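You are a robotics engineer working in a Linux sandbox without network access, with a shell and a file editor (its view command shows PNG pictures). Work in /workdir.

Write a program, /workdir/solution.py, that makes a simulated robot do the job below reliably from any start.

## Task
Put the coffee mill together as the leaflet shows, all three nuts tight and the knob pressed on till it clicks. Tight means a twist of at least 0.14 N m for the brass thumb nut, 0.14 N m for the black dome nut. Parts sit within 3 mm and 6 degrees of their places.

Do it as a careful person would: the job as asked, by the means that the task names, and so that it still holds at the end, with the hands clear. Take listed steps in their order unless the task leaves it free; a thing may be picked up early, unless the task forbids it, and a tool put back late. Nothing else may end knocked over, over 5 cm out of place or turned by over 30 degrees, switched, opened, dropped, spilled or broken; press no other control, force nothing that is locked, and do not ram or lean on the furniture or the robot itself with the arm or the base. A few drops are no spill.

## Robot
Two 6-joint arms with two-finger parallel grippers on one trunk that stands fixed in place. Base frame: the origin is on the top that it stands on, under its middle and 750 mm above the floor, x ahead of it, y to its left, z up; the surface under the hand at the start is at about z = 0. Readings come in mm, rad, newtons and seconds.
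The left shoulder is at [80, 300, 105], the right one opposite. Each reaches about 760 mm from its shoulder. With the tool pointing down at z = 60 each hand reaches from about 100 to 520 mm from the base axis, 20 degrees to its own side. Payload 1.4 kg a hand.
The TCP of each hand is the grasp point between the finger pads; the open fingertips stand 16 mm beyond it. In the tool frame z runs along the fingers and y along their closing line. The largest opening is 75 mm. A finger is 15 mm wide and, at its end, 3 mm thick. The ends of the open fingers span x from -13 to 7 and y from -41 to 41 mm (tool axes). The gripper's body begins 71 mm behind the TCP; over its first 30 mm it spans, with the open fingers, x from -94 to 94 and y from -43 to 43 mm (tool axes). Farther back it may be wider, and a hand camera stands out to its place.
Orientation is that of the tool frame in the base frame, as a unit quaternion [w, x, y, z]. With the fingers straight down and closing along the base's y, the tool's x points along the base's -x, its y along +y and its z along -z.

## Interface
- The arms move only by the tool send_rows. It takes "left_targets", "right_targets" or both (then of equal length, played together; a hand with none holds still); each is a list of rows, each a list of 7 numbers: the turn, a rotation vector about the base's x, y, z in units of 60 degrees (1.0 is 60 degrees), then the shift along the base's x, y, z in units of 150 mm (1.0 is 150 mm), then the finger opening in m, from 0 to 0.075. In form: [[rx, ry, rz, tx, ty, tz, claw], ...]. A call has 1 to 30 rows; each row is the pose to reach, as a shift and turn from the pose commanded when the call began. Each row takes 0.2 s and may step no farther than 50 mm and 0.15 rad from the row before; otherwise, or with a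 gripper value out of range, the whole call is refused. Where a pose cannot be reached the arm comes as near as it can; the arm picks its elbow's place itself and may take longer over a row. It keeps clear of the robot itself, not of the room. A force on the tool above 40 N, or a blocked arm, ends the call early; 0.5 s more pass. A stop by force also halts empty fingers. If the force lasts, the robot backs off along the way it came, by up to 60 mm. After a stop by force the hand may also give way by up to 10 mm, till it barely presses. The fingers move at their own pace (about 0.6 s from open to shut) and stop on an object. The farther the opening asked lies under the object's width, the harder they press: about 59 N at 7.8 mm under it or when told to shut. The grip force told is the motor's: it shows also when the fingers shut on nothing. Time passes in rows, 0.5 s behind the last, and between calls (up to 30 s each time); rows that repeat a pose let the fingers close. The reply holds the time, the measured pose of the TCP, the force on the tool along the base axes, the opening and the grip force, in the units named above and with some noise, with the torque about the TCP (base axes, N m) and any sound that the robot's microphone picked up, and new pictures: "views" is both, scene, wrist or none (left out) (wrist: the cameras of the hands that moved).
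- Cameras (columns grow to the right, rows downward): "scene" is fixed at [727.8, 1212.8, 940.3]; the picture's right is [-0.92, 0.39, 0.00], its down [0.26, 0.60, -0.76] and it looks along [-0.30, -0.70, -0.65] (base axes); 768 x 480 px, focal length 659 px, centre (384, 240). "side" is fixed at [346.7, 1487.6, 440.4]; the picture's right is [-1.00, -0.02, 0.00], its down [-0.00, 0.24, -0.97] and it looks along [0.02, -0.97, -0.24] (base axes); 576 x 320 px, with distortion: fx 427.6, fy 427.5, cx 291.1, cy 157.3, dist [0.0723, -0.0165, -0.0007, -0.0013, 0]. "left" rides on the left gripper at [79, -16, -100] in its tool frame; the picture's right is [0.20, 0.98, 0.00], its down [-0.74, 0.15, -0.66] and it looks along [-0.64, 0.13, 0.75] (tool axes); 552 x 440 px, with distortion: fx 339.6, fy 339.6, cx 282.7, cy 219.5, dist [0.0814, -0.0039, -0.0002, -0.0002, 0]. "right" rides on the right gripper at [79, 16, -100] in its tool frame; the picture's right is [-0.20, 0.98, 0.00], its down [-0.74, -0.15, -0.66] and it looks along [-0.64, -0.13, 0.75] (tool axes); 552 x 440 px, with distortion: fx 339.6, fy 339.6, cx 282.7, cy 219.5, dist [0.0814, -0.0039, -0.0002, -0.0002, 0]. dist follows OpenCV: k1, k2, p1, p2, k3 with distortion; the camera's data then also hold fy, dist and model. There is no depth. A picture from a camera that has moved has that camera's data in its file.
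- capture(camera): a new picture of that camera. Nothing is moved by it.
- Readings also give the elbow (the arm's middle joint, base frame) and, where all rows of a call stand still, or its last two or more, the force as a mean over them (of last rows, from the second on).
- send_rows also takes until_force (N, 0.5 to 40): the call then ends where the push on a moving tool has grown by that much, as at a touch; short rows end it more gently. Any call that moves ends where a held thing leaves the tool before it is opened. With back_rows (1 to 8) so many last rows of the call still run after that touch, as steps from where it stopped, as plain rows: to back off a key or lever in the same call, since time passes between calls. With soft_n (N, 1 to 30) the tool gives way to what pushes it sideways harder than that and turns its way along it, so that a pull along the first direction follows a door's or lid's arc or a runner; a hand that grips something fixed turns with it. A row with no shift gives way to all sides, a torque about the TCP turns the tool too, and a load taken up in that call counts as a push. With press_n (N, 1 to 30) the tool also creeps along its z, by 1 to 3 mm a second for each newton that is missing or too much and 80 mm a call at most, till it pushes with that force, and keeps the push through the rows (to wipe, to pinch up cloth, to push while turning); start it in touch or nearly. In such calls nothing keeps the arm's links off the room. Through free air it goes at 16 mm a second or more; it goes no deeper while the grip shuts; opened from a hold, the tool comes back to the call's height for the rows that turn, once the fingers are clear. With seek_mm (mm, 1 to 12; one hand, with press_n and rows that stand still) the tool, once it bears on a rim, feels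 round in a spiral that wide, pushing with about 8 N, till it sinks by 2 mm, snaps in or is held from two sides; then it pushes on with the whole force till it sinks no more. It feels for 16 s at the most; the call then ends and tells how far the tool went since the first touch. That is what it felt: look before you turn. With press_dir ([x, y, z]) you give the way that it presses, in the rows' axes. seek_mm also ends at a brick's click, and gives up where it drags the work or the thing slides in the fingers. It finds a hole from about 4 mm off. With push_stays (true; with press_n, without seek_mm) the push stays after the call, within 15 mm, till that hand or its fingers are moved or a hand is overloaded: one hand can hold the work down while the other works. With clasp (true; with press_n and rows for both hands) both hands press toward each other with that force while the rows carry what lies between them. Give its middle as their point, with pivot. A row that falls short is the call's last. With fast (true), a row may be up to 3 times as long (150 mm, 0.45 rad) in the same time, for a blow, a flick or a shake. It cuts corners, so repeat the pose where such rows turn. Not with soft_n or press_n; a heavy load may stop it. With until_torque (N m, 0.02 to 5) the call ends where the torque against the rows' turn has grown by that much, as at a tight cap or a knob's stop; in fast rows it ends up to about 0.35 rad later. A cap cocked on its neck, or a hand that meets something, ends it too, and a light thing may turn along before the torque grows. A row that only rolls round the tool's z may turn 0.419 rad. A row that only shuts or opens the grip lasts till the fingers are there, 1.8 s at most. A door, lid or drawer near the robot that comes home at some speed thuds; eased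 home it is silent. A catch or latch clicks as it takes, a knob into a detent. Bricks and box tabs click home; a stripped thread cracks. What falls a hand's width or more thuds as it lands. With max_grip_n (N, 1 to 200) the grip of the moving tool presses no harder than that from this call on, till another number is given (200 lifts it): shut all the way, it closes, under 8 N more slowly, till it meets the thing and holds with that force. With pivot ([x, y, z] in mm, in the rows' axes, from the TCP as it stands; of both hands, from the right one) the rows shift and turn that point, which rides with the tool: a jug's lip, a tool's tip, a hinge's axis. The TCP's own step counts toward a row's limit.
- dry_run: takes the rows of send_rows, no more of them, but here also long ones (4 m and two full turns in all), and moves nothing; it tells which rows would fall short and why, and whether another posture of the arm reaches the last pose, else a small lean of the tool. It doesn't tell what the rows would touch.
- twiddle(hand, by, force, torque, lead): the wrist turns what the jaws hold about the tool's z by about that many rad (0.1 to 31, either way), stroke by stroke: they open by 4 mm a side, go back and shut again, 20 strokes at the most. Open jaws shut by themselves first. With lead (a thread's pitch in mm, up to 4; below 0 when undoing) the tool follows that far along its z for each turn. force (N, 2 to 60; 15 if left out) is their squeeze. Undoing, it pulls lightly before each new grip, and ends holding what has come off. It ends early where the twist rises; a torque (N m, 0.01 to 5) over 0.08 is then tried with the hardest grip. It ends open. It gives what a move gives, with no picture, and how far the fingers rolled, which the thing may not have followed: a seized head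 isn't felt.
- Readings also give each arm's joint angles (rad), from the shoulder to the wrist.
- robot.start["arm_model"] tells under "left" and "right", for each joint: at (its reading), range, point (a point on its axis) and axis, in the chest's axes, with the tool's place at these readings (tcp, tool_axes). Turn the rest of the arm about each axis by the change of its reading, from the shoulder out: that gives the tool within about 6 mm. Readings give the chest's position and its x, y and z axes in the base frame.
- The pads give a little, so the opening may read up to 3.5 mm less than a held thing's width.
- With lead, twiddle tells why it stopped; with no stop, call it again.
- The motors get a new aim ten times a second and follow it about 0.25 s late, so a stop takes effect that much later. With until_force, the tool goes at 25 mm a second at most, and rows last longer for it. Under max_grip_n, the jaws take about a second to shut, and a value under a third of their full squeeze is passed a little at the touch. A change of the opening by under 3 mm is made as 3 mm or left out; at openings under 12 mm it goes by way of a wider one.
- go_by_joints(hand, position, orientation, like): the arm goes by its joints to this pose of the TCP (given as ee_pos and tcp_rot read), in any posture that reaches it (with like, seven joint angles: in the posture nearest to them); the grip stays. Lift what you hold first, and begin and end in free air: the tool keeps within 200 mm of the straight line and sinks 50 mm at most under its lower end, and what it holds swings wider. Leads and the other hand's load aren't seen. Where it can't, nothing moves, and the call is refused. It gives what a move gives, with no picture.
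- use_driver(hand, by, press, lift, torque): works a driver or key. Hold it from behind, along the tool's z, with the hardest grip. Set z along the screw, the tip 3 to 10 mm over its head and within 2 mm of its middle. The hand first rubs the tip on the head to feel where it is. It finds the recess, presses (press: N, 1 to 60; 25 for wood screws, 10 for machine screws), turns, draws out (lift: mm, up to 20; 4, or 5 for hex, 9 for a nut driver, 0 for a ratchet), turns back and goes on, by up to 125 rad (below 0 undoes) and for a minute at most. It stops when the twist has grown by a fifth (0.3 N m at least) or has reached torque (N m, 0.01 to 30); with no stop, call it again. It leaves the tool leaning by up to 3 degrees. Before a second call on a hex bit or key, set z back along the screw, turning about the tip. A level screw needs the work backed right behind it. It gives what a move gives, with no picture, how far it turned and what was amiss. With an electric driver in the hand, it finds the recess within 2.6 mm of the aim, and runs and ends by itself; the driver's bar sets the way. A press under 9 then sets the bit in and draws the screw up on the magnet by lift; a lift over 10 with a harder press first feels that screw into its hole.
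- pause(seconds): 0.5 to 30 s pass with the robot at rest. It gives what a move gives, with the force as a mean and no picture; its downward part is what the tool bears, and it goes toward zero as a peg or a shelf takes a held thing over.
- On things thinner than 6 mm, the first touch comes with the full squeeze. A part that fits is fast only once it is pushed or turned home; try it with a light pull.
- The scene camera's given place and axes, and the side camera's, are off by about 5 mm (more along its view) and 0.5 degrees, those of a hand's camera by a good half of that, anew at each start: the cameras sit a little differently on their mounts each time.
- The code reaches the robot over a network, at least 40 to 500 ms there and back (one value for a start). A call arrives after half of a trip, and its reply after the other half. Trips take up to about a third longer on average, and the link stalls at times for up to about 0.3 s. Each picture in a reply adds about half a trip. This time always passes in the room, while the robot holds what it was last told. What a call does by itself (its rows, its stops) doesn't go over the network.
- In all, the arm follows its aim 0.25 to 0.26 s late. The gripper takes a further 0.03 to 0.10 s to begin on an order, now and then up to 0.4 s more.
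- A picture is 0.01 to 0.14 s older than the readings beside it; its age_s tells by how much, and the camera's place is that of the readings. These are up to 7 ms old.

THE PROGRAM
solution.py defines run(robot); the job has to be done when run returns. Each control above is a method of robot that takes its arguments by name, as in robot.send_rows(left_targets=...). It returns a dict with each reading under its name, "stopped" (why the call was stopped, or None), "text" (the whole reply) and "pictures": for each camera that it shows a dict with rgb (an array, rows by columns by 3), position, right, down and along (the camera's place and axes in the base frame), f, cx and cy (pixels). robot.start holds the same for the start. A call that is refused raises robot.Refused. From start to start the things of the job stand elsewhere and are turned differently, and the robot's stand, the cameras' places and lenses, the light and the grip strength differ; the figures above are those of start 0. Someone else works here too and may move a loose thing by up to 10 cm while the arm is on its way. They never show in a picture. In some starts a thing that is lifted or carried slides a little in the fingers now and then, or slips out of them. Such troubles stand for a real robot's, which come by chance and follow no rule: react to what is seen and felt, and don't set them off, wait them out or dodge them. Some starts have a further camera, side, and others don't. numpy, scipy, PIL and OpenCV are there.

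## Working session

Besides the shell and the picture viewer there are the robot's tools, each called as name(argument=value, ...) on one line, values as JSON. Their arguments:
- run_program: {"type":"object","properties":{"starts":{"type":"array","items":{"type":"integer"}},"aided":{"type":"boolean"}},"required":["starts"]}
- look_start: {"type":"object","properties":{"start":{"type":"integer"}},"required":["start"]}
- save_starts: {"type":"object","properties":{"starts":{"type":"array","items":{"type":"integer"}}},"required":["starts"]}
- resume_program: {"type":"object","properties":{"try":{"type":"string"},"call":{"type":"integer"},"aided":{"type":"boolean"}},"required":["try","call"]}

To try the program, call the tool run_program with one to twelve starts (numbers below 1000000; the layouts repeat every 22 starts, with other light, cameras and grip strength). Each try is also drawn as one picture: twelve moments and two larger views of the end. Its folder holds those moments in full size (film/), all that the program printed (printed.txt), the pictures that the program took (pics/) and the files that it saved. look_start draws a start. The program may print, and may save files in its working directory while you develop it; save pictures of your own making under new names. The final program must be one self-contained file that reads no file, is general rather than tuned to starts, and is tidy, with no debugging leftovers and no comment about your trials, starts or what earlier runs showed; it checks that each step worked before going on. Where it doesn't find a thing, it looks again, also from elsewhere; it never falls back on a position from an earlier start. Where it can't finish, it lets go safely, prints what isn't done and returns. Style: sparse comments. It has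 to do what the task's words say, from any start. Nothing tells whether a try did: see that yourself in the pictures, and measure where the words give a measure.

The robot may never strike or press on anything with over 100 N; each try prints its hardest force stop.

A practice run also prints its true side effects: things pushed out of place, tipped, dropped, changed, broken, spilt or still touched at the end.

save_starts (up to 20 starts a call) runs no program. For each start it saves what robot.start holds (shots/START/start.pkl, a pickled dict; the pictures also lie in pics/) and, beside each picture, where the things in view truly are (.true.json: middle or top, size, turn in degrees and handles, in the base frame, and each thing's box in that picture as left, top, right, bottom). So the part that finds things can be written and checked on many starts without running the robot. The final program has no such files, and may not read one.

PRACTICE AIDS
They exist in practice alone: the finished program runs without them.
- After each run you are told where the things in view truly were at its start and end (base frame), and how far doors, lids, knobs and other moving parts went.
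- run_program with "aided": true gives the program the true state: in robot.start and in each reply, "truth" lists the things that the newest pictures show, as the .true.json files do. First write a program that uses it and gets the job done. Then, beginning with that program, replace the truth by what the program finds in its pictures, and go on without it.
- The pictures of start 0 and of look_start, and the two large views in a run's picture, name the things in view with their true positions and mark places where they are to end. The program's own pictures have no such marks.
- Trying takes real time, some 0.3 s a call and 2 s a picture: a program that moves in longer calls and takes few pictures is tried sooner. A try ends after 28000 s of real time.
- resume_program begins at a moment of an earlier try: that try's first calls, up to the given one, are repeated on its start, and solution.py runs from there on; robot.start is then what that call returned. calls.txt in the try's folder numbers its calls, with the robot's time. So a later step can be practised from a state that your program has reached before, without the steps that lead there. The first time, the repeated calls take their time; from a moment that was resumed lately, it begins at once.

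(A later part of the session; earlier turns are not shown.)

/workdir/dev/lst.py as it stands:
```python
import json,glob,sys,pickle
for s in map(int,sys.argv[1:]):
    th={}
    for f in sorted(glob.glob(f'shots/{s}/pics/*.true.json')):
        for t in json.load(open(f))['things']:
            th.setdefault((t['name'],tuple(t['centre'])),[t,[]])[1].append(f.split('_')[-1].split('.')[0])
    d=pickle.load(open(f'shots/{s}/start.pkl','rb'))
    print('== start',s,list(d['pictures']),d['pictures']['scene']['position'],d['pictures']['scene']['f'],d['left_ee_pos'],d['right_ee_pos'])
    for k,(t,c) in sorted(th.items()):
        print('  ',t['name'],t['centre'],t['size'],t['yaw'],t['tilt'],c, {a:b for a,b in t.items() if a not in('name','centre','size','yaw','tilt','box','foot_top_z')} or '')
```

```bash
cd /workdir && cat src/80_handling.py dev/H.py dev/X.py dev/build.py dev/O.py
```

```text
# ---------------------------------------------------------------- taking and fitting parts

class Hold:
    """Where an upright part is pinched: at (x, y), fingertips down to `level`, across `width`."""

    def __init__(self, x, y, level, width, headings=None, cost=0.0):
        self.x, self.y, self.level, self.width, self.cost = x, y, level, width, cost
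        self.headings = np.arange(24) * PI / 12 if headings is None else np.array(headings) * DEG

    def tool(self, heading, lean):
        R = hand_turn(heading, lean)
        p = vec(self.x, self.y, 0) - R @ (-1.5, 0, 11)
        p[2] = self.level - min(R[2] @ (x, 0, TIP) for x in (-5.4, 5.9))
        return pose(p, R)


class Seat:
    """Where a part belongs: on `parent` at `place`; it may catch at `gates` and is free above `clear`."""

    def __init__(self, parent, place, gates, clear, play):
        self.parent, self.place, self.gates, self.clear, self.play = parent, place, gates, clear, play


ACROSS = [h + d for h in (0, 180) for d in (0, 15, -15, 30, -30)]
HOLDS = {
    "drawer": [Hold(0, -3.9, 27, 7.8, (90, 270))],
    "ring": [Hold(0, 0, 14.7, 42)],
    "spindle": [Hold(0, 0, 50, 9.8)],
    "hopper": [Hold(0, 0, 36.5, 19.2, ACROSS)],
    "nut": [Hold(0, 0, 4.5, 21.9)],
    "lid": [Hold(0, 0, 7, 29.8)],
    "wheel": [Hold(0, 0, 1.5, 39.2)],
    "crank": [Hold(28, 0, 1, 14, (0, 180))],
    "dome": [Hold(0, 0, 2, 21.4)],
}
SEATS = {
    "ring": Seat("body", (0, 0, POCKET), [14], 14, 1.0),
    "spindle": Seat("body", (0, 0, POCKET), [8], 30, 0.6),
    "hopper": Seat("body", (0, 0, PLATE), [54.5, 41.9, 33.5, 17, 8], 91, 0.8),
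    "nut 1": Seat("body", (STUD, STUD, PLATE + EAR), [12.5], 13, 0.8),
    "nut 2": Seat("body", (-STUD, -STUD, PLATE + EAR), [12.5], 13, 0.8),
    "lid": Seat("spindle", (0, 0, 60), [45, 32.4, 24], 45, 0.6),
    "wheel": Seat("spindle", (0, 0, 74), [31, 18.4, 10], 31, 0.8),
    "crank": Seat("spindle", (0, 0, 84), [21, 8.4], 21, 0.6),
    "dome": Seat("spindle", (0, 0, 91.4), [13.6], 14, 0.8),
}
LEANS = np.array([0, 8, 16, 22, 28, 34, 40, 46, -8, -16, -24, -32]) * DEG


def lifted(T, height):
    return shifted(T, (0, 0, height))


class Handler:
    def __init__(self, world):
        self.world, self.belief = world, world.belief

    def reach(self, arm, T, heights, margin=0.05):
        """Joint values for a pose raised by each height, or None."""
        path = []
        for h in heights:
            path.append(arm.solve(lifted(T, h), margin))
            if path[-1] is None:
                return None
        return path

    def goals(self, thing):
        seat = SEATS[thing.name]
        parent = self.world[seat.parent]
        turns = thing.solid.turns or 24
        if thing.name == "crank":
            ahead = yaw_of(inv(parent.T) @ self.world["body"].T)
            return [pose(seat.place, rz(round(ahead / (PI / 2)) * PI / 2))]
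        return [pose(seat.place, rz(2 * PI * k / turns)) for k in range(turns)]

    def plan(self, arm, thing):
        world, seat = self.world, SEATS[thing.name]
        parent, start = world[seat.parent], thing.T
        obstacles = world.obstacles(skip=[thing])
        goals, options, known = self.goals(thing), [], {}

        def rated(T, heights):
            key = (*np.round(T[:3].ravel() * 20), heights[-1])
            if key not in known:
                path = self.reach(arm, T, heights)
                known[key] = path and (max(strain(arm, q) for q in path), path)
            return known[key]

        for hold in HOLDS[thing.name.split()[0]]:
            for lean, heading in itertools.product(LEANS, hold.headings):
                G = hold.tool(heading, lean)
                take = rated(start @ G, (0, 45))
                for goal in goals if take else ():
                    give = rated(parent.T @ goal @ G, (0, seat.clear + 8))
                    if give:
                        options.append((take[0] + 2 * give[0] + lean ** 2 + hold.cost, hold, G, goal, take[1], give[1]))
        options.sort(key=lambda o: o[0])
        rooms = {}
        for _, hold, G, goal, take, give in options:
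            for path in (take, give):
                if id(path) not in rooms:
                    rooms[id(path)] = world.room(arm, path, hold.width + 14, None, obstacles, -2)
            if min(rooms[id(take)], rooms[id(give)]) > 0:
                return hold, G, goal
        return None

    def take(self, arm, thing, hold, G):
        world = self.world
        arm.opening = min(OPEN, hold.width + 24)
        arm.jaws(arm.opening)
        world.travel(arm, arm.solve(lifted(thing.T @ G, 45), 0))
        near = [thing] + [t for t in world.things.values() if t.known and t is not thing and not t.parent and
                          t.name != "easel" and norm(t.middle - thing.middle) < 200]
        world.look(arm, *near)
        arm.line(lifted(thing.T @ G, 14))
        world.look(arm, thing)
        arm.line(lifted(thing.T @ G, 2), 6)
        arm.settle(thing.T @ G, 0.7, upright=1)
        world.look(arm, thing)
        arm.settle(thing.T @ G, 0.7, upright=1)
        arm.jaws(0)
        self.attach(arm, thing, vec(hold.x, hold.y, hold.level + 4))
        arm.line(lifted(arm.T, 45), 8)
        world.look(arm)

    def attach(self, arm, thing, point):
        """Note that the fingers have shut on a point of the thing, which centres and squares it."""
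        thing.hang(arm, about(point, spread(1.2, 2.5)))
        arm.held = thing
        T = thing.node.T
        to_tool = adjoint(inv(pose(apply(T, point))) @ T)
        back = np.linalg.inv(to_tool)
        self.belief.loosen(thing.node, back @ spread((0.4, 2, 0.3), (1.5, 0.5, 1.5)) @ back.T)
        U = thing.node.value() @ (inv(T) @ pose(apply(T, point)))
        axis = T[:3, 2]
        square = pose(U.T[:3, 3] * (1, 0, 1), rot(np.cross(axis, unit(axis * (1, 0, 1)))))
        self.belief.tell(U, square, (FREE, 0.25, FREE), (0.5, FREE, FREE))




SPOTS = np.array([(x, y) for x in np.arange(-4, 4.1, 0.25) for y in np.arange(-4, 4.1, 0.25)])


class Fitting:
    """A held part on its way down to its seat. Heights and offsets count from the seat."""

    def __init__(self, world, arm, thing, seat, goal):
        self.world, self.arm, self.thing, self.seat, self.goal = world, arm, thing, seat, goal
        self.parent, self.spot = world[seat.parent], np.zeros(2)

    def offset(self):
        return twist(self.parent.T @ self.goal, self.thing.T)

    def tool_at(self, height, spot=None, turn=0.0):
        x, y = self.spot if spot is None else spot
        return self.parent.T @ self.goal @ flat(x, y, turn, height) @ inv(self.thing.node.T)

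    def joints(self, height, spot=None, turn=0.0):
        q = self.arm.solve(self.tool_at(height, spot, turn), 0.005)
        if q is None:
            raise Stuck(f"the {self.thing.name} cannot be brought over its place")
        return q

    def look(self):
        mill = [t for t in self.world.things.values() if t.done]
        return self.world.look(self.arm, self.world["body"], *mill)

    def touched(self, height):
        U = (self.parent.tool() @ self.goal).inverse() @ self.thing.tool()
        self.world.belief.tell(U, pose(U.T[:3, 3] * (1, 1, 0) + height * UP, U.T[:3, :3]), (FREE, FREE, 0.35), FREE)

    def sink(self, height):
        """Aim the part at a height. Gives the height that it comes to."""
        now = self.offset()[2]
        path = [self.joints(h) for h in np.linspace(now, height, 2 + int(abs(now - height) / 5))[1:]]
        self.arm.follow(path, 6)
        return self.offset()[2]

    def peck(self, gate, tries=8):
        """Try the likeliest spots on a rim in turn till the part sinks."""
        chance = np.exp(-0.5 * np.sum(SPOTS ** 2, 1) / self.doubt ** 2)
        near = np.linalg.norm(SPOTS[:, None] - SPOTS, axis=2) < self.seat.play + 0.3
        for n in range(tries):
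            chance *= 1 - 0.85 * np.exp(-(np.linalg.norm(SPOTS - self.offset()[:2], axis=1) / self.seat.play) ** 4)
            spot = SPOTS[np.argmax(near @ chance)]
            aim = spot - self.drift
            path = [self.joints(gate + h, aim) for h in (2.5, 2.5, -1, -4.5)]
            self.arm.follow([self.joints(gate + 2.5, self.offset()[:2])] + path)
            off = self.offset()
            self.drift += 0.4 * (off[:2] - spot)
            P_('    peck', gate, spot, f6(off).round(1), self.arm.force)
            if off[2] < gate - 1.5:
                self.spot = off[:2]
                return True
        return False

    def lower(self):
        seat = self.seat
        self.doubt, self.drift = 1.0, np.zeros(2)
        for gate in seat.gates:
            if self.offset()[2] > gate + 5:
                self.arm.line(self.tool_at(gate + 3), 10)
                self.look()
            if self.offset()[2] > gate + 1:
                self.arm.settle(self.tool_at(min(gate + 3, self.offset()[2])), 0.6, self.thing.node.T[:3, 3], 3, 0.2)
            P_('   gate', gate, f6(self.offset()).round(1))
            for _ in range(4):
                h = self.sink(gate - 4.5)
                P_('   sink', f6(self.offset()).round(1), self.arm.force)
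                if h < gate - 2:
                    break
                self.look()
                P_('   look', f6(self.offset()).round(1))
                self.touched(gate)
                P_('   told', f6(self.offset()).round(1))
                if self.peck(gate):
                    break
                self.doubt *= 1.4
            else:
                return False
        h = self.sink(-4)
        P_('   home', f6(self.offset()).round(1), self.arm.force)
        return h < 2

    def sweep(self, G, heights, width):
        """The longest clockwise turn (from, to) about the seat that the hand can make with this hold."""
        arm, world = self.arm, self.world
        axis, obstacles = self.parent.T @ self.goal, world.obstacles(skip=[self.thing])
        turns, good = np.arange(48) * PI / 24, []
        for turn in turns:
            path = [arm.solve(axis @ flat(0, 0, turn, h) @ G, 0.04) for h in heights]
            good.append(all(q is not None for q in path) and world.room(arm, path, width, None, obstacles) > 1.5)
        best = (0.0, 0.0)
        for k in range(48):
            n = next((n for n in range(48) if not good[(k - n) % 48]), 48) - 1
            if n * PI / 24 > best[0] - best[1]:
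                best = (turns[k], turns[k] - n * PI / 24)
        return best


# ================= dev harness
import pickle, time, os, builtins, sys
np.set_printoptions(precision=2, suppress=True, linewidth=220)
_log = open('log.txt', 'w')
def P_(*a): builtins.print(*a, file=_log, flush=True)
TRUE = {'coffee mill body':'body','grounds drawer':'drawer','ring burr':'ring','burr spindle':'spindle','copper hopper':'hopper','hopper lid':'lid','grind wheel':'wheel','steel crank':'crank','brass thumb nut':'nut','black dome nut':'dome','crank knob':'knob','leaflet':'easel','spindle block':'block'}
class Proxy:
    def __init__(s, robot, n=0): s._r=robot; s.start=robot.start; s.Refused=robot.Refused; s.n=n; s.truth=robot.start.get('truth'); s.t0=time.time(); s.last=None
    def __getattr__(s, k):
        f=getattr(s._r,k)
        def g(**kw):
            r=f(**kw); s.n+=1
            if r.get('truth'): s.truth=r['truth']
            if k!='capture':
                s.last=r; h='right' if 'right_targets' in kw and 'left_targets' not in kw else kw.get('hand','left')
                extra=[l for l in r['text'].split('\n') if not l.startswith(('time_s','left_','right_','chest','left joints','right joints')) and l]
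                if VERBOSE or extra or r['stopped']: P_('  #%d %s t%.0f n%d'%(s.n,k[:4],r.get('time_s',0),len(kw.get(h+'_targets',[]))),h[0],r.get(h+'_ee_pos'),'F',r.get(h+'_mean force',r.get(h+'_force')),'T',r.get(h+'_torque'),'w',r.get(h+'_width'),r.get(h+'_grip_force'),r['stopped'] or '',*extra)
            return r
        return g
VERBOSE=False
def f6(d): return np.asarray(d)*[1,1,1,57.3,57.3,57.3]
def draw_(pic, items, name):
    im=(255*(pic.rgb[:,:,::-1]/255.)**.7).astype('uint8'); im=cv2.resize(im,None,fx=2,fy=2,interpolation=cv2.INTER_CUBIC)
    for uv,c in items:
        for u,v in (uv+.5)*2-.5: cv2.circle(im,(int(round(u)),int(round(v))),0,c,-1)
    if pic.size[0]==552: im=im[::-1,::-1]
    os.makedirs('o',exist_ok=True); cv2.imwrite('o/%s.jpg'%name,im,[1,90])
measure0=World.measure
def measure(self,pic,camera,thing,arm=None,*a,**k):
    if not hasattr(pic,'n'): pic.n=self.robot.n; pic.items=[]
    before=inv(camera().T)@thing.T; W0=thing.node.T; f=measure0(self,pic,camera,thing,arm,*a,**k); T=inv(camera().T)@thing.T
    o=Outline(pic,thing.solid,T,self.screens(camera().T,arm,thing),1500)
    if len(o.P): pic.items.append((o.place(T)[0],(0,0,255) if f else (255,0,255))); draw_(pic,pic.items,'%04d'%pic.n)
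    if f: P_('   see#%d'%pic.n,thing.name,'s%.2f p%.2f'%(f.score,f.part),'inn',f6(twist(before,f.T)).round(1),'MOVED' if f.moved else '')
    elif len(o.P): P_('   see#%d'%pic.n,thing.name,'FAILED p%.2f'%(o.shown/o.whole))
    return f
World.measure=measure
def bbox_mid(t): return apply(t.T,t.solid.middle)
def versus(w,*names):
    for n in names:
        t=w[n]; c=[x for x in w.robot.truth or [] if TRUE.get(x['name'])==n.split()[0]]
        if c:
            x=min(c,key=lambda x:norm(x['centre']-bbox_mid(t))); P_('   truth',n,x['centre'],x['yaw'],x['tilt'],x['foot_top_z'],'est-true',(bbox_mid(t)-x['centre']).round(1),'yaw %.1f tilt %.1f'%(yaw_of(t.T)/DEG,tilt_of(t.T)/DEG))
def true_pose(x,solid):
    R=rz(x['yaw']*DEG)
    if TRUE[x['name']]=='knob' and x['tilt']>45: R=R@rx(KNOB_SIGN*x['tilt']*DEG) if KNOB_AXIS=='x' else R@ry(KNOB_SIGN*x['tilt']*DEG)
    T=pose(x['centre']-R@solid.middle,R)
    if x['tilt']<5 and x['foot_top_z'][0]<1: T[2,3]=0
    return T
KNOB_SIGN=1;KNOB_AXIS='y'
def seed(w,layout):
    sys.path.insert(0,'/workdir/dev'); import layouts; k=1
    for x in layouts.LAY[layout]:
        n=TRUE.get(x['name'])
        if n=='nut': n='nut %d'%k; k+=1
        if n: w[n].put(true_pose(x,w[n].solid),spread((1,1,.1),(.1,.1,1)))
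    T=w['spindle'].T; w['block'].put(flat(T[0,3],T[1,3],yaw_of(T)),spread((1,1,.1),(.1,.1,1))); w['spindle'].put(pose((0,0,14)),spread((.4,.4,.1),(.5,.5,3)),w['block'],spread((.4,.4,.1),(.5,.5,3)))
def ck(w,name,job=None):
    S=dict(n=w.robot.n,cov=w.belief.cov,nodes=[(n.T,n.total) for n in w.belief.nodes],fixed=list(w.fixed),
      things={k:(t.parent and t.parent.name,t.known,t.done,t.slack) for k,t in w.things.items()},
      arms=[(a.q,a.aim,a.bias,a.visited,a.opening,a.held and a.held.name,a.given_mount) for a in w.arms])
    pickle.dump(S,open('ck_%s.pkl'%name,'wb'));save_arm(); P_('== CK',name,'call',w.robot.n,'real %.0f'%(time.time()-w.robot.t0))
def restore(robot,path):
    S=pickle.load(open(path,'rb')); r=Proxy(robot,S['n']); st=pickle.load(open(os.path.dirname(path)+'/start.pkl','rb')); pickle.dump(st,open('start.pkl','wb'))
    r.start=st; w=World(r); w.belief.cov=S['cov']
    for n,(T,x) in zip(w.belief.nodes,S['nodes']): n.T,n.total=T,x
    by={**w.things,'left':w.left,'right':w.right,None:None}
    for k,(p,kn,d,sl) in S['things'].items(): t=w[k]; t.parent,t.known,t.done,t.slack=by[p],kn,d,sl
    for a,(q,aim,b,v,o,h,g) in zip(w.arms,S['arms']):
        if 'left_ee_pos' in robot.start: a.read(robot.start)
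        else: a.width=max(o,20)
        a.q,a.aim,a.bias,a.visited,a.opening,a.held,a.given_mount=q,aim,b,v,o,by[h],g
    return w
def fresh(robot):
    pickle.dump(robot.start,open('start.pkl','wb')); return World(Proxy(robot))

ARM=[]
send0=Arm.send
def send(self,aims,**k):
    q0,a0=self.q,self.aim;ok=send0(self,aims,**k);ARM.append((self.robot.n,self.name,q0,a0,np.array(aims),self.q,ok,self.held and self.held.name,self.force,k));return ok
Arm.send=send
def save_arm(): pickle.dump(ARM,open('arm.pkl','wb'))
def layout_of(robot):
    sys.path.insert(0,'/workdir/dev'); import layouts
    b=[x for x in robot.start['truth'] if x['name']=='coffee mill body'][0]
    return min(range(22),key=lambda k:min(norm(np.subtract(x['centre'],b['centre'])) for x in layouts.LAY[k] if x['name']==b['name']))
def views(w,a,name,t,dirs=((1,0),(0,1),(-1,0),(0,-1)),far=150):
    V=[];B=w['body']
    for x,y in dirs:
        d=B.T[:3,:3]@unit(vec(x,y,0));q=w.vantage(a,t.middle+d*10+UP*5,-d-.9*UP,far,[x for x in w.things.values() if x.done]+[B])
        if q is None: continue
        w.travel(a,q);pic=w.snap(a);w.measure(pic,a.camera,B,a)
        V.append((dict(rgb=pic.rgb,f=pic.focal[0],cx=pic.centre[0],cy=pic.centre[1],dist=pic.dist,position=pic.given[:3,3],right=pic.given[:3,0],down=pic.given[:3,1],along=pic.given[:3,2]),inv(a.camera().T)@B.T,w.belief.spread(a.camera().inverse()@B.tool()),inv(a.camera().T)@a.T,a.width))
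    pickle.dump(V,open('views_%s.pkl'%name,'wb'))
def put(w,a,H,name,taken=None):
    t=w[name];seat=SEATS[name]
    if taken is None:
        hold,G,goal=H.plan(a,t);P_('plan',name,a.solve(t.T@G),a.solve(w[seat.parent].T@goal@G))
        H.take(a,t,hold,G);P_('width',a.width,a.squeeze);versus(w,name)
    else: goal=taken;hold=HOLDS[name][0]
    F=Fitting(w,a,t,seat,goal);w.travel(a,F.joints(seat.clear+8));F.look();ok=F.lower();P_('lowered',name,ok);F.look();P_(' look',f6(F.offset()).round(1));versus(w,name)
    return F,hold
def release(w,a,F,hold,up=30):
    t=F.thing;a.follow([a.q]);a.jaws(hold.width+14);t.put(F.goal,spread((.5,.5,.2),(.4,.4,2)),F.parent,spread(.6,1));a.held=None;t.done=True
    a.line(lifted(a.T,up),8);F.look();versus(w,t.name);P_(' final',f6(F.offset()).round(1));ck(w,'put_'+t.name)
import glob,sys
def source(extra=''):
    return ''.join(open(f).read() for f in sorted(glob.glob('/workdir/src/*.py')))+extra
if __name__=='__main__':
    open('/workdir/solution.py','w').write(source(''.join(open(f).read() for f in sys.argv[1:])))
from S import *
os.makedirs('/tmp/off',exist_ok=True);os.chdir('/tmp/off')
exec(open('/workdir/dev/H.py').read())
P_=print
class Fake:
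    Refused=Exception
    def __init__(s,start): s.start=start
def off(path):
    path='/workdir/runs/'+path
    st=pickle.load(open(os.path.dirname(path)+'/start.pkl','rb'));return restore(Fake(st),path)
```

```bash
cd /workdir && cat dev/S.py dev/x2.py dev/x3.py dev/x4.py dev/x5.py dev/layouts.py dev/mont.py; ls runs shots/0 shots/0/pics start0 start0/pics
```

```text
import glob as _g,pickle,time,sys,os
for _f in sorted(_g.glob('/workdir/src/*.py')): exec(compile(open(_f).read(),_f,'exec'))
np.set_printoptions(precision=2,suppress=True,linewidth=200)
from mont import mont
def draw(pic,items,zoom=2,crop=None,gamma=.7,flip=True,label=None):
    im=(255*(pic.rgb[:,:,::-1]/255.)**gamma).astype('uint8');pts=[]
    for solid,T,*scr in items:
        o=Outline(pic,solid,T,scr[0] if scr else (),most=2000);pts.append(o.place(T)[0])
    P=np.vstack(pts) if pts else np.zeros((0,2))
    if crop is None: crop=(0,0,*pic.size)
    elif isinstance(crop,int):
        if not len(P): return np.zeros((50,50,3),'uint8')
        lo=np.maximum(P.min(0)-crop,0).astype(int);hi=(P.max(0)+crop).astype(int);crop=(*lo,*hi)
    im=im[crop[1]:crop[3],crop[0]:crop[2]]
    if zoom>20: zoom=zoom/max(im.shape[:2])
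    im=cv2.resize(im,None,fx=zoom,fy=zoom,interpolation=cv2.INTER_CUBIC)
    for k,p in enumerate(pts):
        for u,v in (p-crop[:2]+.5)*zoom-.5: cv2.circle(im,(int(round(u)),int(round(v))),0,[(0,0,255),(0,255,0),(255,0,255),(0,255,255),(255,255,0)][k%5],-1)
    im=im[::-1,::-1].copy() if flip else im
    if label: cv2.putText(im,str(label),(3,14),0,.5,(0,255,255),1)
    return im
def rectify(pic,T,o,a,b,ra,rb,s=4,grid=10,gamma=.7):
    A,B=np.meshgrid(np.arange(ra[0],ra[1],1/s),np.arange(rb[1],rb[0],-1/s))
    uv=pic.project(apply(T,vec(*o)+A[...,None]*vec(*a)+B[...,None]*vec(*b))).astype(np.float32)
    im=cv2.remap((255*(pic.rgb[:,:,::-1]/255.)**gamma).astype('uint8'),uv,None,cv2.INTER_CUBIC)
    for x in range(int(np.ceil(ra[0]/grid))*grid,int(ra[1]),grid):
        for y in range(int(np.ceil(rb[0]/grid))*grid,int(rb[1])+1,grid):
            cv2.drawMarker(im,(int((x-ra[0])*s),int((rb[1]-y)*s)),(0,0,255) if x and y else (0,255,0),0,3)
        if x%(2*grid)==0: cv2.putText(im,str(x),(int((x-ra[0])*s)-8,im.shape[0]-3),0,.33,(0,255,255))
    for y in range(int(np.ceil(rb[0]/grid))*grid,int(rb[1])+1,grid): cv2.putText(im,str(y),(0,int((rb[1]-y)*s)+3),0,.33,(0,255,255))
    return im
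def coarse(pic,solid,T,cov,screens=(),reach=45,n=4,rolls=(0,)):
    c=apply(T,solid.middle);uv=pic.project(c);c0=[]
    for a in rolls:
        T1=turned(T,unit(c)*a,c);o=Outline(pic,solid,T1,screens,200)
        for s,d in peaks(o.slide(T1,reach,2),n):
            c0.append((s,turned(T1,np.cross(unit(c),pic.rays(uv+d)),np.zeros(3))))
    c0.sort(key=lambda x:-x[0])
    return max((Fit(pic,solid,T1,T1,cov,screens) for s,T1 in c0[:n]),key=lambda f:f.score)
def boot(pic,solid,T,screens=(),n=30,mm=9,deg=3,seed=0,reach=60):
    rng=np.random.default_rng(seed);c=apply(T,solid.middle);uv=pic.project(c);c0=[]
    for k in range(n):
        T1=turned(T,rng.normal(size=3)*deg*DEG*(k>0),c);T1=shifted(T1,unit(c)*rng.normal()*mm*(k>0));o=Outline(pic,solid,T1,screens,200)
        if len(o.P)<6: continue
        for s,d in peaks(o.slide(T1,reach,3),2):
            c0.append((s,turned(T1,np.cross(unit(c),pic.rays(uv+d)),np.zeros(3))))
    c0.sort(key=lambda x:-x[0])
    return max((Fit(pic,solid,T1,T1,spread(8,5),screens,(6,4,2.5,1.5,1)) for s,T1 in c0[:6]),key=lambda f:f.score)
def dims_fit(make,D,free,views,cov,iters=4,widths=None,sd=2.):
    """views: dicts with pic,T,prior,screens. Refines D[free] and the poses together."""
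    for it in range(iters):
        width=widths[it] if widths else max(1,3*.6**it)
        sol=make(D);E0=np.vstack([p.edges() for p in sol.pieces_for(D)]) if hasattr(sol,'pieces_for') else np.vstack([p.edges() for p in sol.pieces])
        row,t=sol.source;pts=lambda E:E[row,0]+(E[row,1]-E[row,0])*t[:,None]
        dP=np.stack([(pts(np.vstack([p.edges() for p in make({**D,k:D[k]+.01},True)]))-pts(E0))/.01 for k in free],2)
        n=len(free);Hh=np.eye(n)/sd**2;b=np.zeros(n);keep=[]
        for v in views:
            c=v.get('cov',cov);f=Fit(v['pic'],sol,v['T'],v['prior'],c,v.get('screens',()),(width*1.5,width));v['T']=f.T;v['score']=f.score;v['fit']=f
            if f.shown==0: continue
            o=f.outline;J,off,lk=o.equations(f.T,width);w=o.weight*lk/(lk+.15)/(12*(.4*width)**2)
            K=np.einsum('ij,ijk->ik',J[:,:3],dP[o.index]);st=np.linalg.inv(c)
            A=np.linalg.inv(J.T@(J*w[:,None])+st);Bm=J.T@(K*w[:,None]);g=J.T@(w*off)+st@twist(f.T,v['prior'])
            Hh+=K.T@(K*w[:,None])-Bm.T@A@Bm;b+=K.T@(w*off)-Bm.T@A@g
        d=np.linalg.solve(Hh,b);s=np.sqrt(np.diag(np.linalg.inv(Hh)))
        for k,x in zip(free,d): D[k]+=x
    print(' '.join('%s=%.2f(%.2f)'%(k,D[k],x) for k,x in zip(free,s)));print('scores',np.array([v['score'] for v in views]))
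    return make(D)
def views(w,a,name,t,dirs=((1,0),(0,1),(-1,0),(0,-1)),far=150):
    V=[];B=w['body']
    for x,y in dirs:
        d=B.T[:3,:3]@unit(vec(x,y,0));q=w.vantage(a,t.middle+d*10+UP*5,-d-.9*UP,far,[x for x in w.things.values() if x.done]+[B])
        if q is None: continue
        w.travel(a,q);pic=w.snap(a);w.measure(pic,a.camera,B,a)
        V.append((dict(rgb=pic.rgb,f=pic.focal[0],cx=pic.centre[0],cy=pic.centre[1],dist=pic.dist,position=pic.given[:3,3],right=pic.given[:3,0],down=pic.given[:3,1],along=pic.given[:3,2]),inv(a.camera().T)@B.T,w.belief.spread(a.camera().inverse()@B.tool()),inv(a.camera().T)@a.T,a.width))
    pickle.dump(V,open('views_%s.pkl'%name,'wb'))
def put(w,a,H,name,taken=None):
    t=w[name];seat=SEATS[name]
    if taken is None:
        hold,G,goal=H.plan(a,t);P_('plan',name,a.solve(t.T@G),a.solve(w[seat.parent].T@goal@G))
        H.take(a,t,hold,G);P_('width',a.width,a.squeeze);versus(w,name)
    else: goal=taken;hold=HOLDS[name][0]
    F=Fitting(w,a,t,seat,goal);w.travel(a,F.joints(seat.clear+8));F.look();ok=F.lower();P_('lowered',name,ok);F.look();P_(' look',f6(F.offset()).round(1));versus(w,name)
    return F,hold
def release(w,a,F,hold,up=30):
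    t=F.thing;a.follow([a.q]);a.jaws(hold.width+14);t.put(F.goal,spread((.5,.5,.2),(.4,.4,2)),F.parent,spread(.6,1));a.held=None;t.done=True
    a.line(lifted(a.T,up),8);F.look();versus(w,t.name);P_(' final',f6(F.offset()).round(1));ck(w,'put_'+t.name)
def run(robot):
    w=restore(robot,'/workdir/runs/012_start11/ck_took_ring.pkl');a=w.left;H=Handler(w)
    w.belief.loosen(w['body'].node,spread((1.5,1.5,0),(0,0,1)));w['body'].done=True
    F,h=put(w,a,H,'ring',pose((0,0,POCKET),rz(0)));release(w,a,F,h)
    F,h=put(w,a,H,'spindle');release(w,a,F,h,10)
    F,h=put(w,a,H,'hopper');release(w,a,F,h,20)
    views(w,a,'hopper',w['hopper']);ck(w,'hopper_views')
def wrench(a,point):
    J=a.jacobian(a.q,apply(a.forward(a.q),point));return np.linalg.solve(J.T,STIFFNESS*(a.aim-a.q-a.bias))*[1,1,1,.001,.001,.001]
def run(robot):
    global VERBOSE
    w=restore(robot,'/workdir/runs/015_start11/ck_nut_over.pkl');a=w.left;H=Handler(w)
    name='nut 2';t=w[name];seat=SEATS[name];hi,lo=75*DEG,-150*DEG
    a.follow([a.q]);w.belief.loosen(t.node,spread(1.5,2));w.belief.loosen(a.wander,spread(1,0))
    F=Fitting(w,a,t,seat,pose(seat.place,rz(hi)))
    F.look();a.settle(F.tool_at(15),.4,t.node.T[:3,3],6,.2);F.look();P_(f6(F.offset()));versus(w,name)
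    VERBOSE=True
    for h in (8,4):
        F.sink(h);P_('sink',f6(F.offset()).round(1),wrench(a,t.node.T[:3,3]));F.look();P_('look',f6(F.offset()).round(1));versus(w,name)
    ck(w,'nut_on');h=F.offset()[2]
    for k in range(1,4):
        a.follow([F.joints(h-5,None,x) for x in np.linspace((lo-hi)*(k-1)/3,(lo-hi)*k/3,7)[1:]]);P_('turn',f6(F.offset()).round(1),wrench(a,t.node.T[:3,3]));F.look();P_('look',f6(F.offset()).round(1));versus(w,name)
    h=F.offset()[2];a.follow([F.joints(h+5,None,lo-hi)]);P_('pull',f6(F.offset()).round(1),wrench(a,t.node.T[:3,3]))
    a.follow([F.joints(h-3,None,lo-hi)]);P_('back',f6(F.offset()).round(1),wrench(a,t.node.T[:3,3]));ck(w,'nut_turned')
def run(robot):
    global VERBOSE
    w=restore(robot,'/workdir/runs/016_start11/ck_nut_turned.pkl');a=w.left;H=Handler(w)
    name='nut 2';t=w[name];seat=SEATS[name];hold=HOLDS['nut'][0]
    F=Fitting(w,a,t,seat,pose(seat.place));h=F.offset()[2];th=F.offset()[5]
    a.jaws(33);a.held=None;t.put(pose(seat.place+h*UP),spread((.3,.3,1),(.3,.3,1)),w['body'],spread((.3,.3,2),(.3,.3,1)))
    G=hold.tool(0,0);hi,lo=F.sweep(G,(0,6),33);P_(hi/DEG,lo/DEG);hi-=.1;lo+=.1
    def J(x,h): return a.solve(w['body'].T@pose(seat.place)@flat(0,0,x,h)@G,0.005)
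    grips=[12]*8+[20,20,30,40,60,60]
    for k,g in enumerate(grips):
        a.follow([J(x,h) for x in np.linspace(lo,hi,16)]);w.look(a,w['body'],t);h=F.offset()[2];versus(w,name);P_('stroke',k,'grip',g,'h %.1f'%h);ck(w,'stroke%d'%k)
        a.settle(w['body'].T@pose(seat.place)@flat(0,0,hi,h)@G,.8,tries=2);a.jaws(0,max_grip_n=g);P_('  shut',a.width,a.squeeze,a.reply['left_torque'])
        for x0,x1 in ((hi,hi-.3),(hi-.3,(hi+lo)/2),((hi+lo)/2,lo)):
            a.follow([J(x,h-.5) for x in np.linspace(x0,x1,7)[1:]]);P_('  turn',a.force,a.reply['left_torque'],'lag',((a.aim-a.q-a.bias)*1000).round(),a.width,a.squeeze)
        a.jaws(33)
    w.look(a,w['body'],t);versus(w,name)
def run(robot):
    global VERBOSE
    w=fresh(robot);seed(w,layout_of(robot));a=w.left;H=Handler(w);B=w['body'];VERBOSE=True
    for h in w.arms: P_('gauge',w.gauge_camera(h,Picture(robot.start['pictures'][h.name])))
    a.anchor(a.solve(pose(a.T[:3,3]*(1,1,0)+(-30,0,150),hand_turn(0,.3))));P_('lag',(a.aim-a.q)*1000)
    rng=np.random.default_rng(0)
    for k in range(14):
        while True:
            q=vec(rng.uniform(-.5,1.3),rng.uniform(-.6,.7),rng.uniform(.8,2.2),rng.uniform(.3,1.5),rng.uniform(-.6,.6),rng.uniform(-1.9,1.9))
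            if a.place(q)[2,3]>150 and a.place(q)[2,3]<300 and a.place(q)[2,2]<-.5 and w.room(a,list(np.linspace(a.q,q,15)),75)>35: break
        if k<7: a.play([q])
        else:
            n=math.ceil(max(norm((q-a.aim)*LEVER)/90,np.abs(q-a.aim).max()/.25));a.send(list(np.linspace(a.aim,q,n+1)[1:]),fast=True);P_('lag',(a.aim-a.q)*1000);a.send([q])
        P_('lag',(a.aim-a.q)*1000)
    ck(w,'sag')
    hold=Hold(0,0,55.5,15,(90,270));opts=[]
    for hd in hold.headings:
        R=hand_turn(hd,22*DEG);G=pose(vec(0,0,56)-R@(0,0,TIP),R);q=a.solve(B.T@G)
        if q is not None: opts.append((abs(q[5]),G))
    G=min(opts,key=lambda o:o[0])[1]
    a.jaws(21);w.travel(a,a.solve(lifted(B.T@G,50)));w.look(a,B);a.line(lifted(B.T@G,14),10);w.look(a,B);a.settle(lifted(B.T@G,11),.7,tries=4);a.line(B.T@G,5);w.look(a,B);P_('off',f6(twist(B.T@G,a.T)));ck(w,'in')
    a.jaws(0);P_('width',a.width);B.hang(a,spread(1.5,2));a.held=B;T0=a.T
    for h in (10,20,30,45,60):
        a.line(lifted(T0,h),8);P_('lift',h,f6(twist(T0,a.T)));
    w.look(a);versus(w,'body');T1=lifted(T0,60)
    q=a.solve(T0);s=1 if q[5]>0 else -1
    T2=None
    for s in (1,-1):
        T=turned(shifted(T1,-50*unit((T1[:3,3]-a.base[:3,3])*(1,1,0))),s*UP*70*DEG,B.T[:3,3]-50*unit((T1[:3,3]-a.base[:3,3])*(1,1,0)))
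        if a.straight(T1,T): T2=T
    a.follow(a.straight(T1,T2));w.look(a);versus(w,'body');ck(w,'carried')
    for h in (-30,-45,-60): a.line(lifted(T2,h),8);P_('down',h,B.T[2,3],tilt_of(B.T)/DEG)
    a.jaws(21);B.hang(None,ON_TABLE);a.held=None;a.line(lifted(a.T,50),8);w.look(a,B);versus(w,'body');ck(w,'end')
import json,glob,pickle,numpy as np,cv2
L={}
for s in range(40):
    for t in json.load(open(f'/workdir/shots/{s}/pics/000_scene.true.json'))['things']:
        L.setdefault(s%22,{})[(t['name'],tuple(t['centre']))]=t
LAY={k:list(v.values()) for k,v in L.items()}
if __name__=='__main__':
    ims=[]
    S=0.27
    for k in range(22):
        im=np.full((290,380,3),255,np.uint8)
        P=lambda x,y:(int((900-y)*S),int((850-x)*S))
        for b in((60,300),(60,-300)):
            cv2.circle(im,P(*b),int(45*S),(0,0,0),-1);cv2.circle(im,P(*b),int(480*S),(200,200,200),1)
        cv2.circle(im,P(0,0),int(45*S),(120,60,60),-1)
        ab={'coffee mill body':'B','grounds drawer':'D','burr spindle':'S','copper hopper':'H','hopper lid':'L','grind wheel':'W','steel crank':'C','brass thumb nut':'t','black dome nut':'d','crank knob':'K','ring burr':'R'}
        for t in LAY[k]:
            c=np.array(t['centre'][:2]);a=np.radians(t['yaw']);R=np.array([[np.cos(a),-np.sin(a)],[np.sin(a),np.cos(a)]])
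            pts=np.array([P(*(c+R@(np.array(t['size'][:2])*u/2))) for u in([1,1],[1,-1],[-1,-1],[-1,1])])
            cv2.polylines(im,[pts],True,(0,0,200) if t['name'] in ab else (150,150,0),1)
            if t['name'] in('coffee mill body','grounds drawer'): cv2.line(im,P(*c),P(*(c+R@[0,-90])),(0,150,0),1)
            if t['name'] in ab: cv2.putText(im,ab[t['name']],tuple(np.array(P(*c))+[3,-3]),0,0.45,(200,0,0),1)
        cv2.putText(im,str(k),(5,20),0,0.7,(0,0,0),2);cv2.rectangle(im,(0,0),(379,289),(0,0,0))
        ims.append(im)
    ims+= [ims[0]*0]*2
    cv2.imwrite('view/a.png',np.vstack([np.hstack(ims[i:i+4]) for i in range(0,24,4)]))
import sys,cv2,numpy as np
def mont(files,out,cols=2,w=768,h=480,label=True):
    ims=[]
    for f in files:
        im=cv2.imread(f) if isinstance(f,str) else f
        s=min(w/im.shape[1],h/im.shape[0])
        im=cv2.resize(im,None,fx=s,fy=s,interpolation=cv2.INTER_AREA if s<1 else cv2.INTER_CUBIC)
        c=np.zeros((h,w,3),np.uint8); c[:im.shape[0],:im.shape[1]]=im[:h,:w]
        if label and isinstance(f,str): cv2.putText(c,f[-40:],(3,14),0,0.45,(0,255,255),1)
        ims.append(c)
    while len(ims)%cols: ims.append(np.zeros((h,w,3),np.uint8))
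    cv2.imwrite(out,np.vstack([np.hstack(ims[i:i+cols]) for i in range(0,len(ims),cols)]))
if __name__=='__main__':
    mont(sys.argv[5:],sys.argv[1],int(sys.argv[2]),int(sys.argv[3]),int(sys.argv[4]))
runs:
002_start1
004_start4
005_start4
006_start7
007_start7
008_start11
009_start11
010_start20
011_start11
012_start11
013_start11
014_start11
015_start11
016_start11
017_start11
018_start11
018_start14
018_start7

shots/0:
pics
start.pkl

shots/0/pics:
000_left.json
000_left.png
000_left.true.json
000_right.json
000_right.png
000_right.true.json
000_scene.json
000_scene.png
000_scene.true.json
000_side.json
000_side.png
000_side.true.json

start0:
pics

start0/pics:
000_left.json
000_left.png
000_right.json
000_right.png
000_scene.json
000_scene.png
000_side.json
000_side.png
```

View /workdir/start0/pics/000_scene.png

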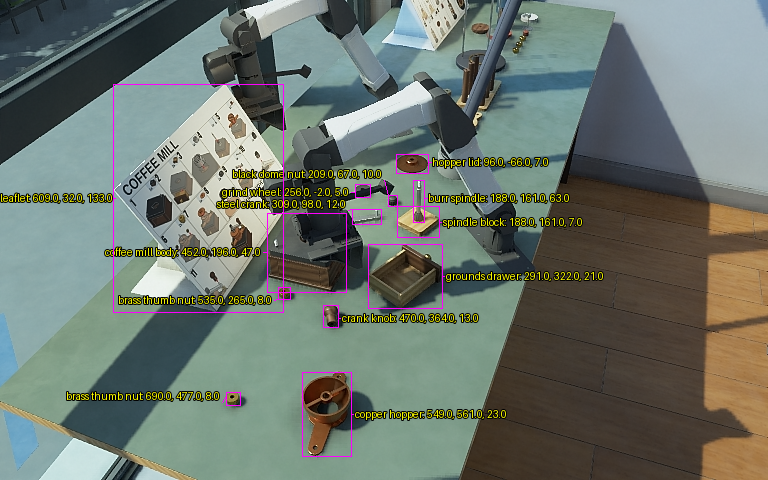

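```bash
cd /workdir && python dev/layouts.py && python dev/lst.py 0 && cat shots/0/pics/000_scene.true.json | head -c 1500
```

```text
== start 0 ['scene', 'right', 'left', 'side'] [ 727.8 1212.8  940.3] 659.4 [397.9, 296.8, 101.3] [388.9, -220.4, 119.2]
   black dome nut [209.0, 67.0, 10.0] [22.0, 22.0, 20.0] 104.0 0 ['left', 'right', 'scene', 'side'] 
   brass thumb nut [535.0, 265.0, 8.0] [22.0, 22.0, 15.0] 50.0 0 ['left', 'right', 'scene', 'side'] 
   brass thumb nut [690.0, 477.0, 8.0] [22.0, 22.0, 15.0] -57.0 0 ['left', 'right', 'scene', 'side'] 
   burr spindle [188.0, 161.0, 63.0] [25.0, 25.0, 113.0] -154.0 0 ['left', 'right', 'scene', 'side'] 
   coffee mill body [452.0, 196.0, 47.0] [140.0, 138.0, 93.0] -42.0 0 ['left', 'right', 'scene', 'side'] 
   copper hopper [549.0, 561.0, 23.0] [127.0, 127.0, 46.0] 9.0 0 ['left', 'right', 'scene', 'side'] 
   crank knob [470.0, 364.0, 13.0] [29.0, 29.0, 40.0] 75.0 81 ['left', 'right', 'scene', 'side'] 
   grind wheel [256.0, -2.0, 5.0] [40.0, 40.0, 10.0] 45.0 0 ['left', 'right', 'scene', 'side'] 
   grounds drawer [291.0, 322.0, 21.0] [104.0, 136.0, 42.0] -68.0 0 ['left', 'right', 'scene', 'side'] 
   hopper lid [96.0, -66.0, 7.0] [82.0, 82.0, 14.0] -33.0 0 ['left', 'right', 'scene', 'side'] 
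   leaflet [609.0, 32.0, 133.0] [420.0, 193.0, 265.0] -130.0 0 ['left', 'right', 'scene', 'side'] 
   spindle block [188.0, 161.0, 7.0] [70.0, 70.0, 14.0] -154.0 0 ['left', 'right', 'scene', 'side'] 
   steel crank [309.0, 98.0, 12.0] [106.0, 24.0, 24.0] 171.0 0 ['left', 'right', 'scene', 'side'] 
{"time_s": 0.0, "things": [{"name": "coffee mill body", "centre": [452.0, 196.0, 47.0], "size": [140.0, 138.0, 93.0], "yaw": -42.0, "tilt": 0, "foot_top_z": [0.0, 93.0], "box": [267, 213, 346, 292]}, {"name": "grounds drawer", "centre": [291.0, 322.0, 21.0], "size": [104.0, 136.0, 42.0], "yaw": -68.0, "tilt": 0, "foot_top_z": [0.0, 42.0], "box": [368, 244, 442, 308]}, {"name": "burr spindle", "centre": [188.0, 161.0, 63.0], "size": [25.0, 25.0, 113.0], "yaw": -154.0, "tilt": 0, "foot_top_z": [6.0, 119.0], "box": [413, 180, 424, 222]}, {"name": "copper hopper", "centre": [549.0, 561.0, 23.0], "size": [127.0, 127.0, 46.0], "yaw": 9.0, "tilt": 0, "foot_top_z": [0.0, 46.0], "box": [302, 372, 351, 456]}, {"name": "hopper lid", "centre": [96.0, -66.0, 7.0], "size": [82.0, 82.0, 14.0], "yaw": -33.0, "tilt": 0, "foot_top_z": [0.0, 14.0], "box": [396, 154, 428, 173]}, {"name": "grind wheel", "centre": [256.0, -2.0, 5.0], "size": [40.0, 40.0, 10.0], "yaw": 45.0, "tilt": 0, "foot_top_z": [0.0, 10.0], "box": [355, 184, 370, 197]}, {"name": "steel crank", "centre": [309.0, 98.0, 12.0], "size": [106.0, 24.0, 24.0], "yaw": 171.0, "tilt": 0, "foot_top_z": [0.0, 24.0], "box": [352, 209, 381, 224]}, {"name": "brass thumb nut", "centre": [690.0, 477.0, 8.0], "size": [22.0, 22.0, 15.0], "yaw": -57.0, "tilt": 0, "foot_top_z": [0.0, 15.0], "box": [226, 392, 240, 405]}, {"name": "brass thumb nut", "centre": [535.0, 265.0, 8.0], "size": [22.0, 22.0, 15.0], "yaw": 50.0, "tilt": 0, "foot_top_z": [0.0,
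```

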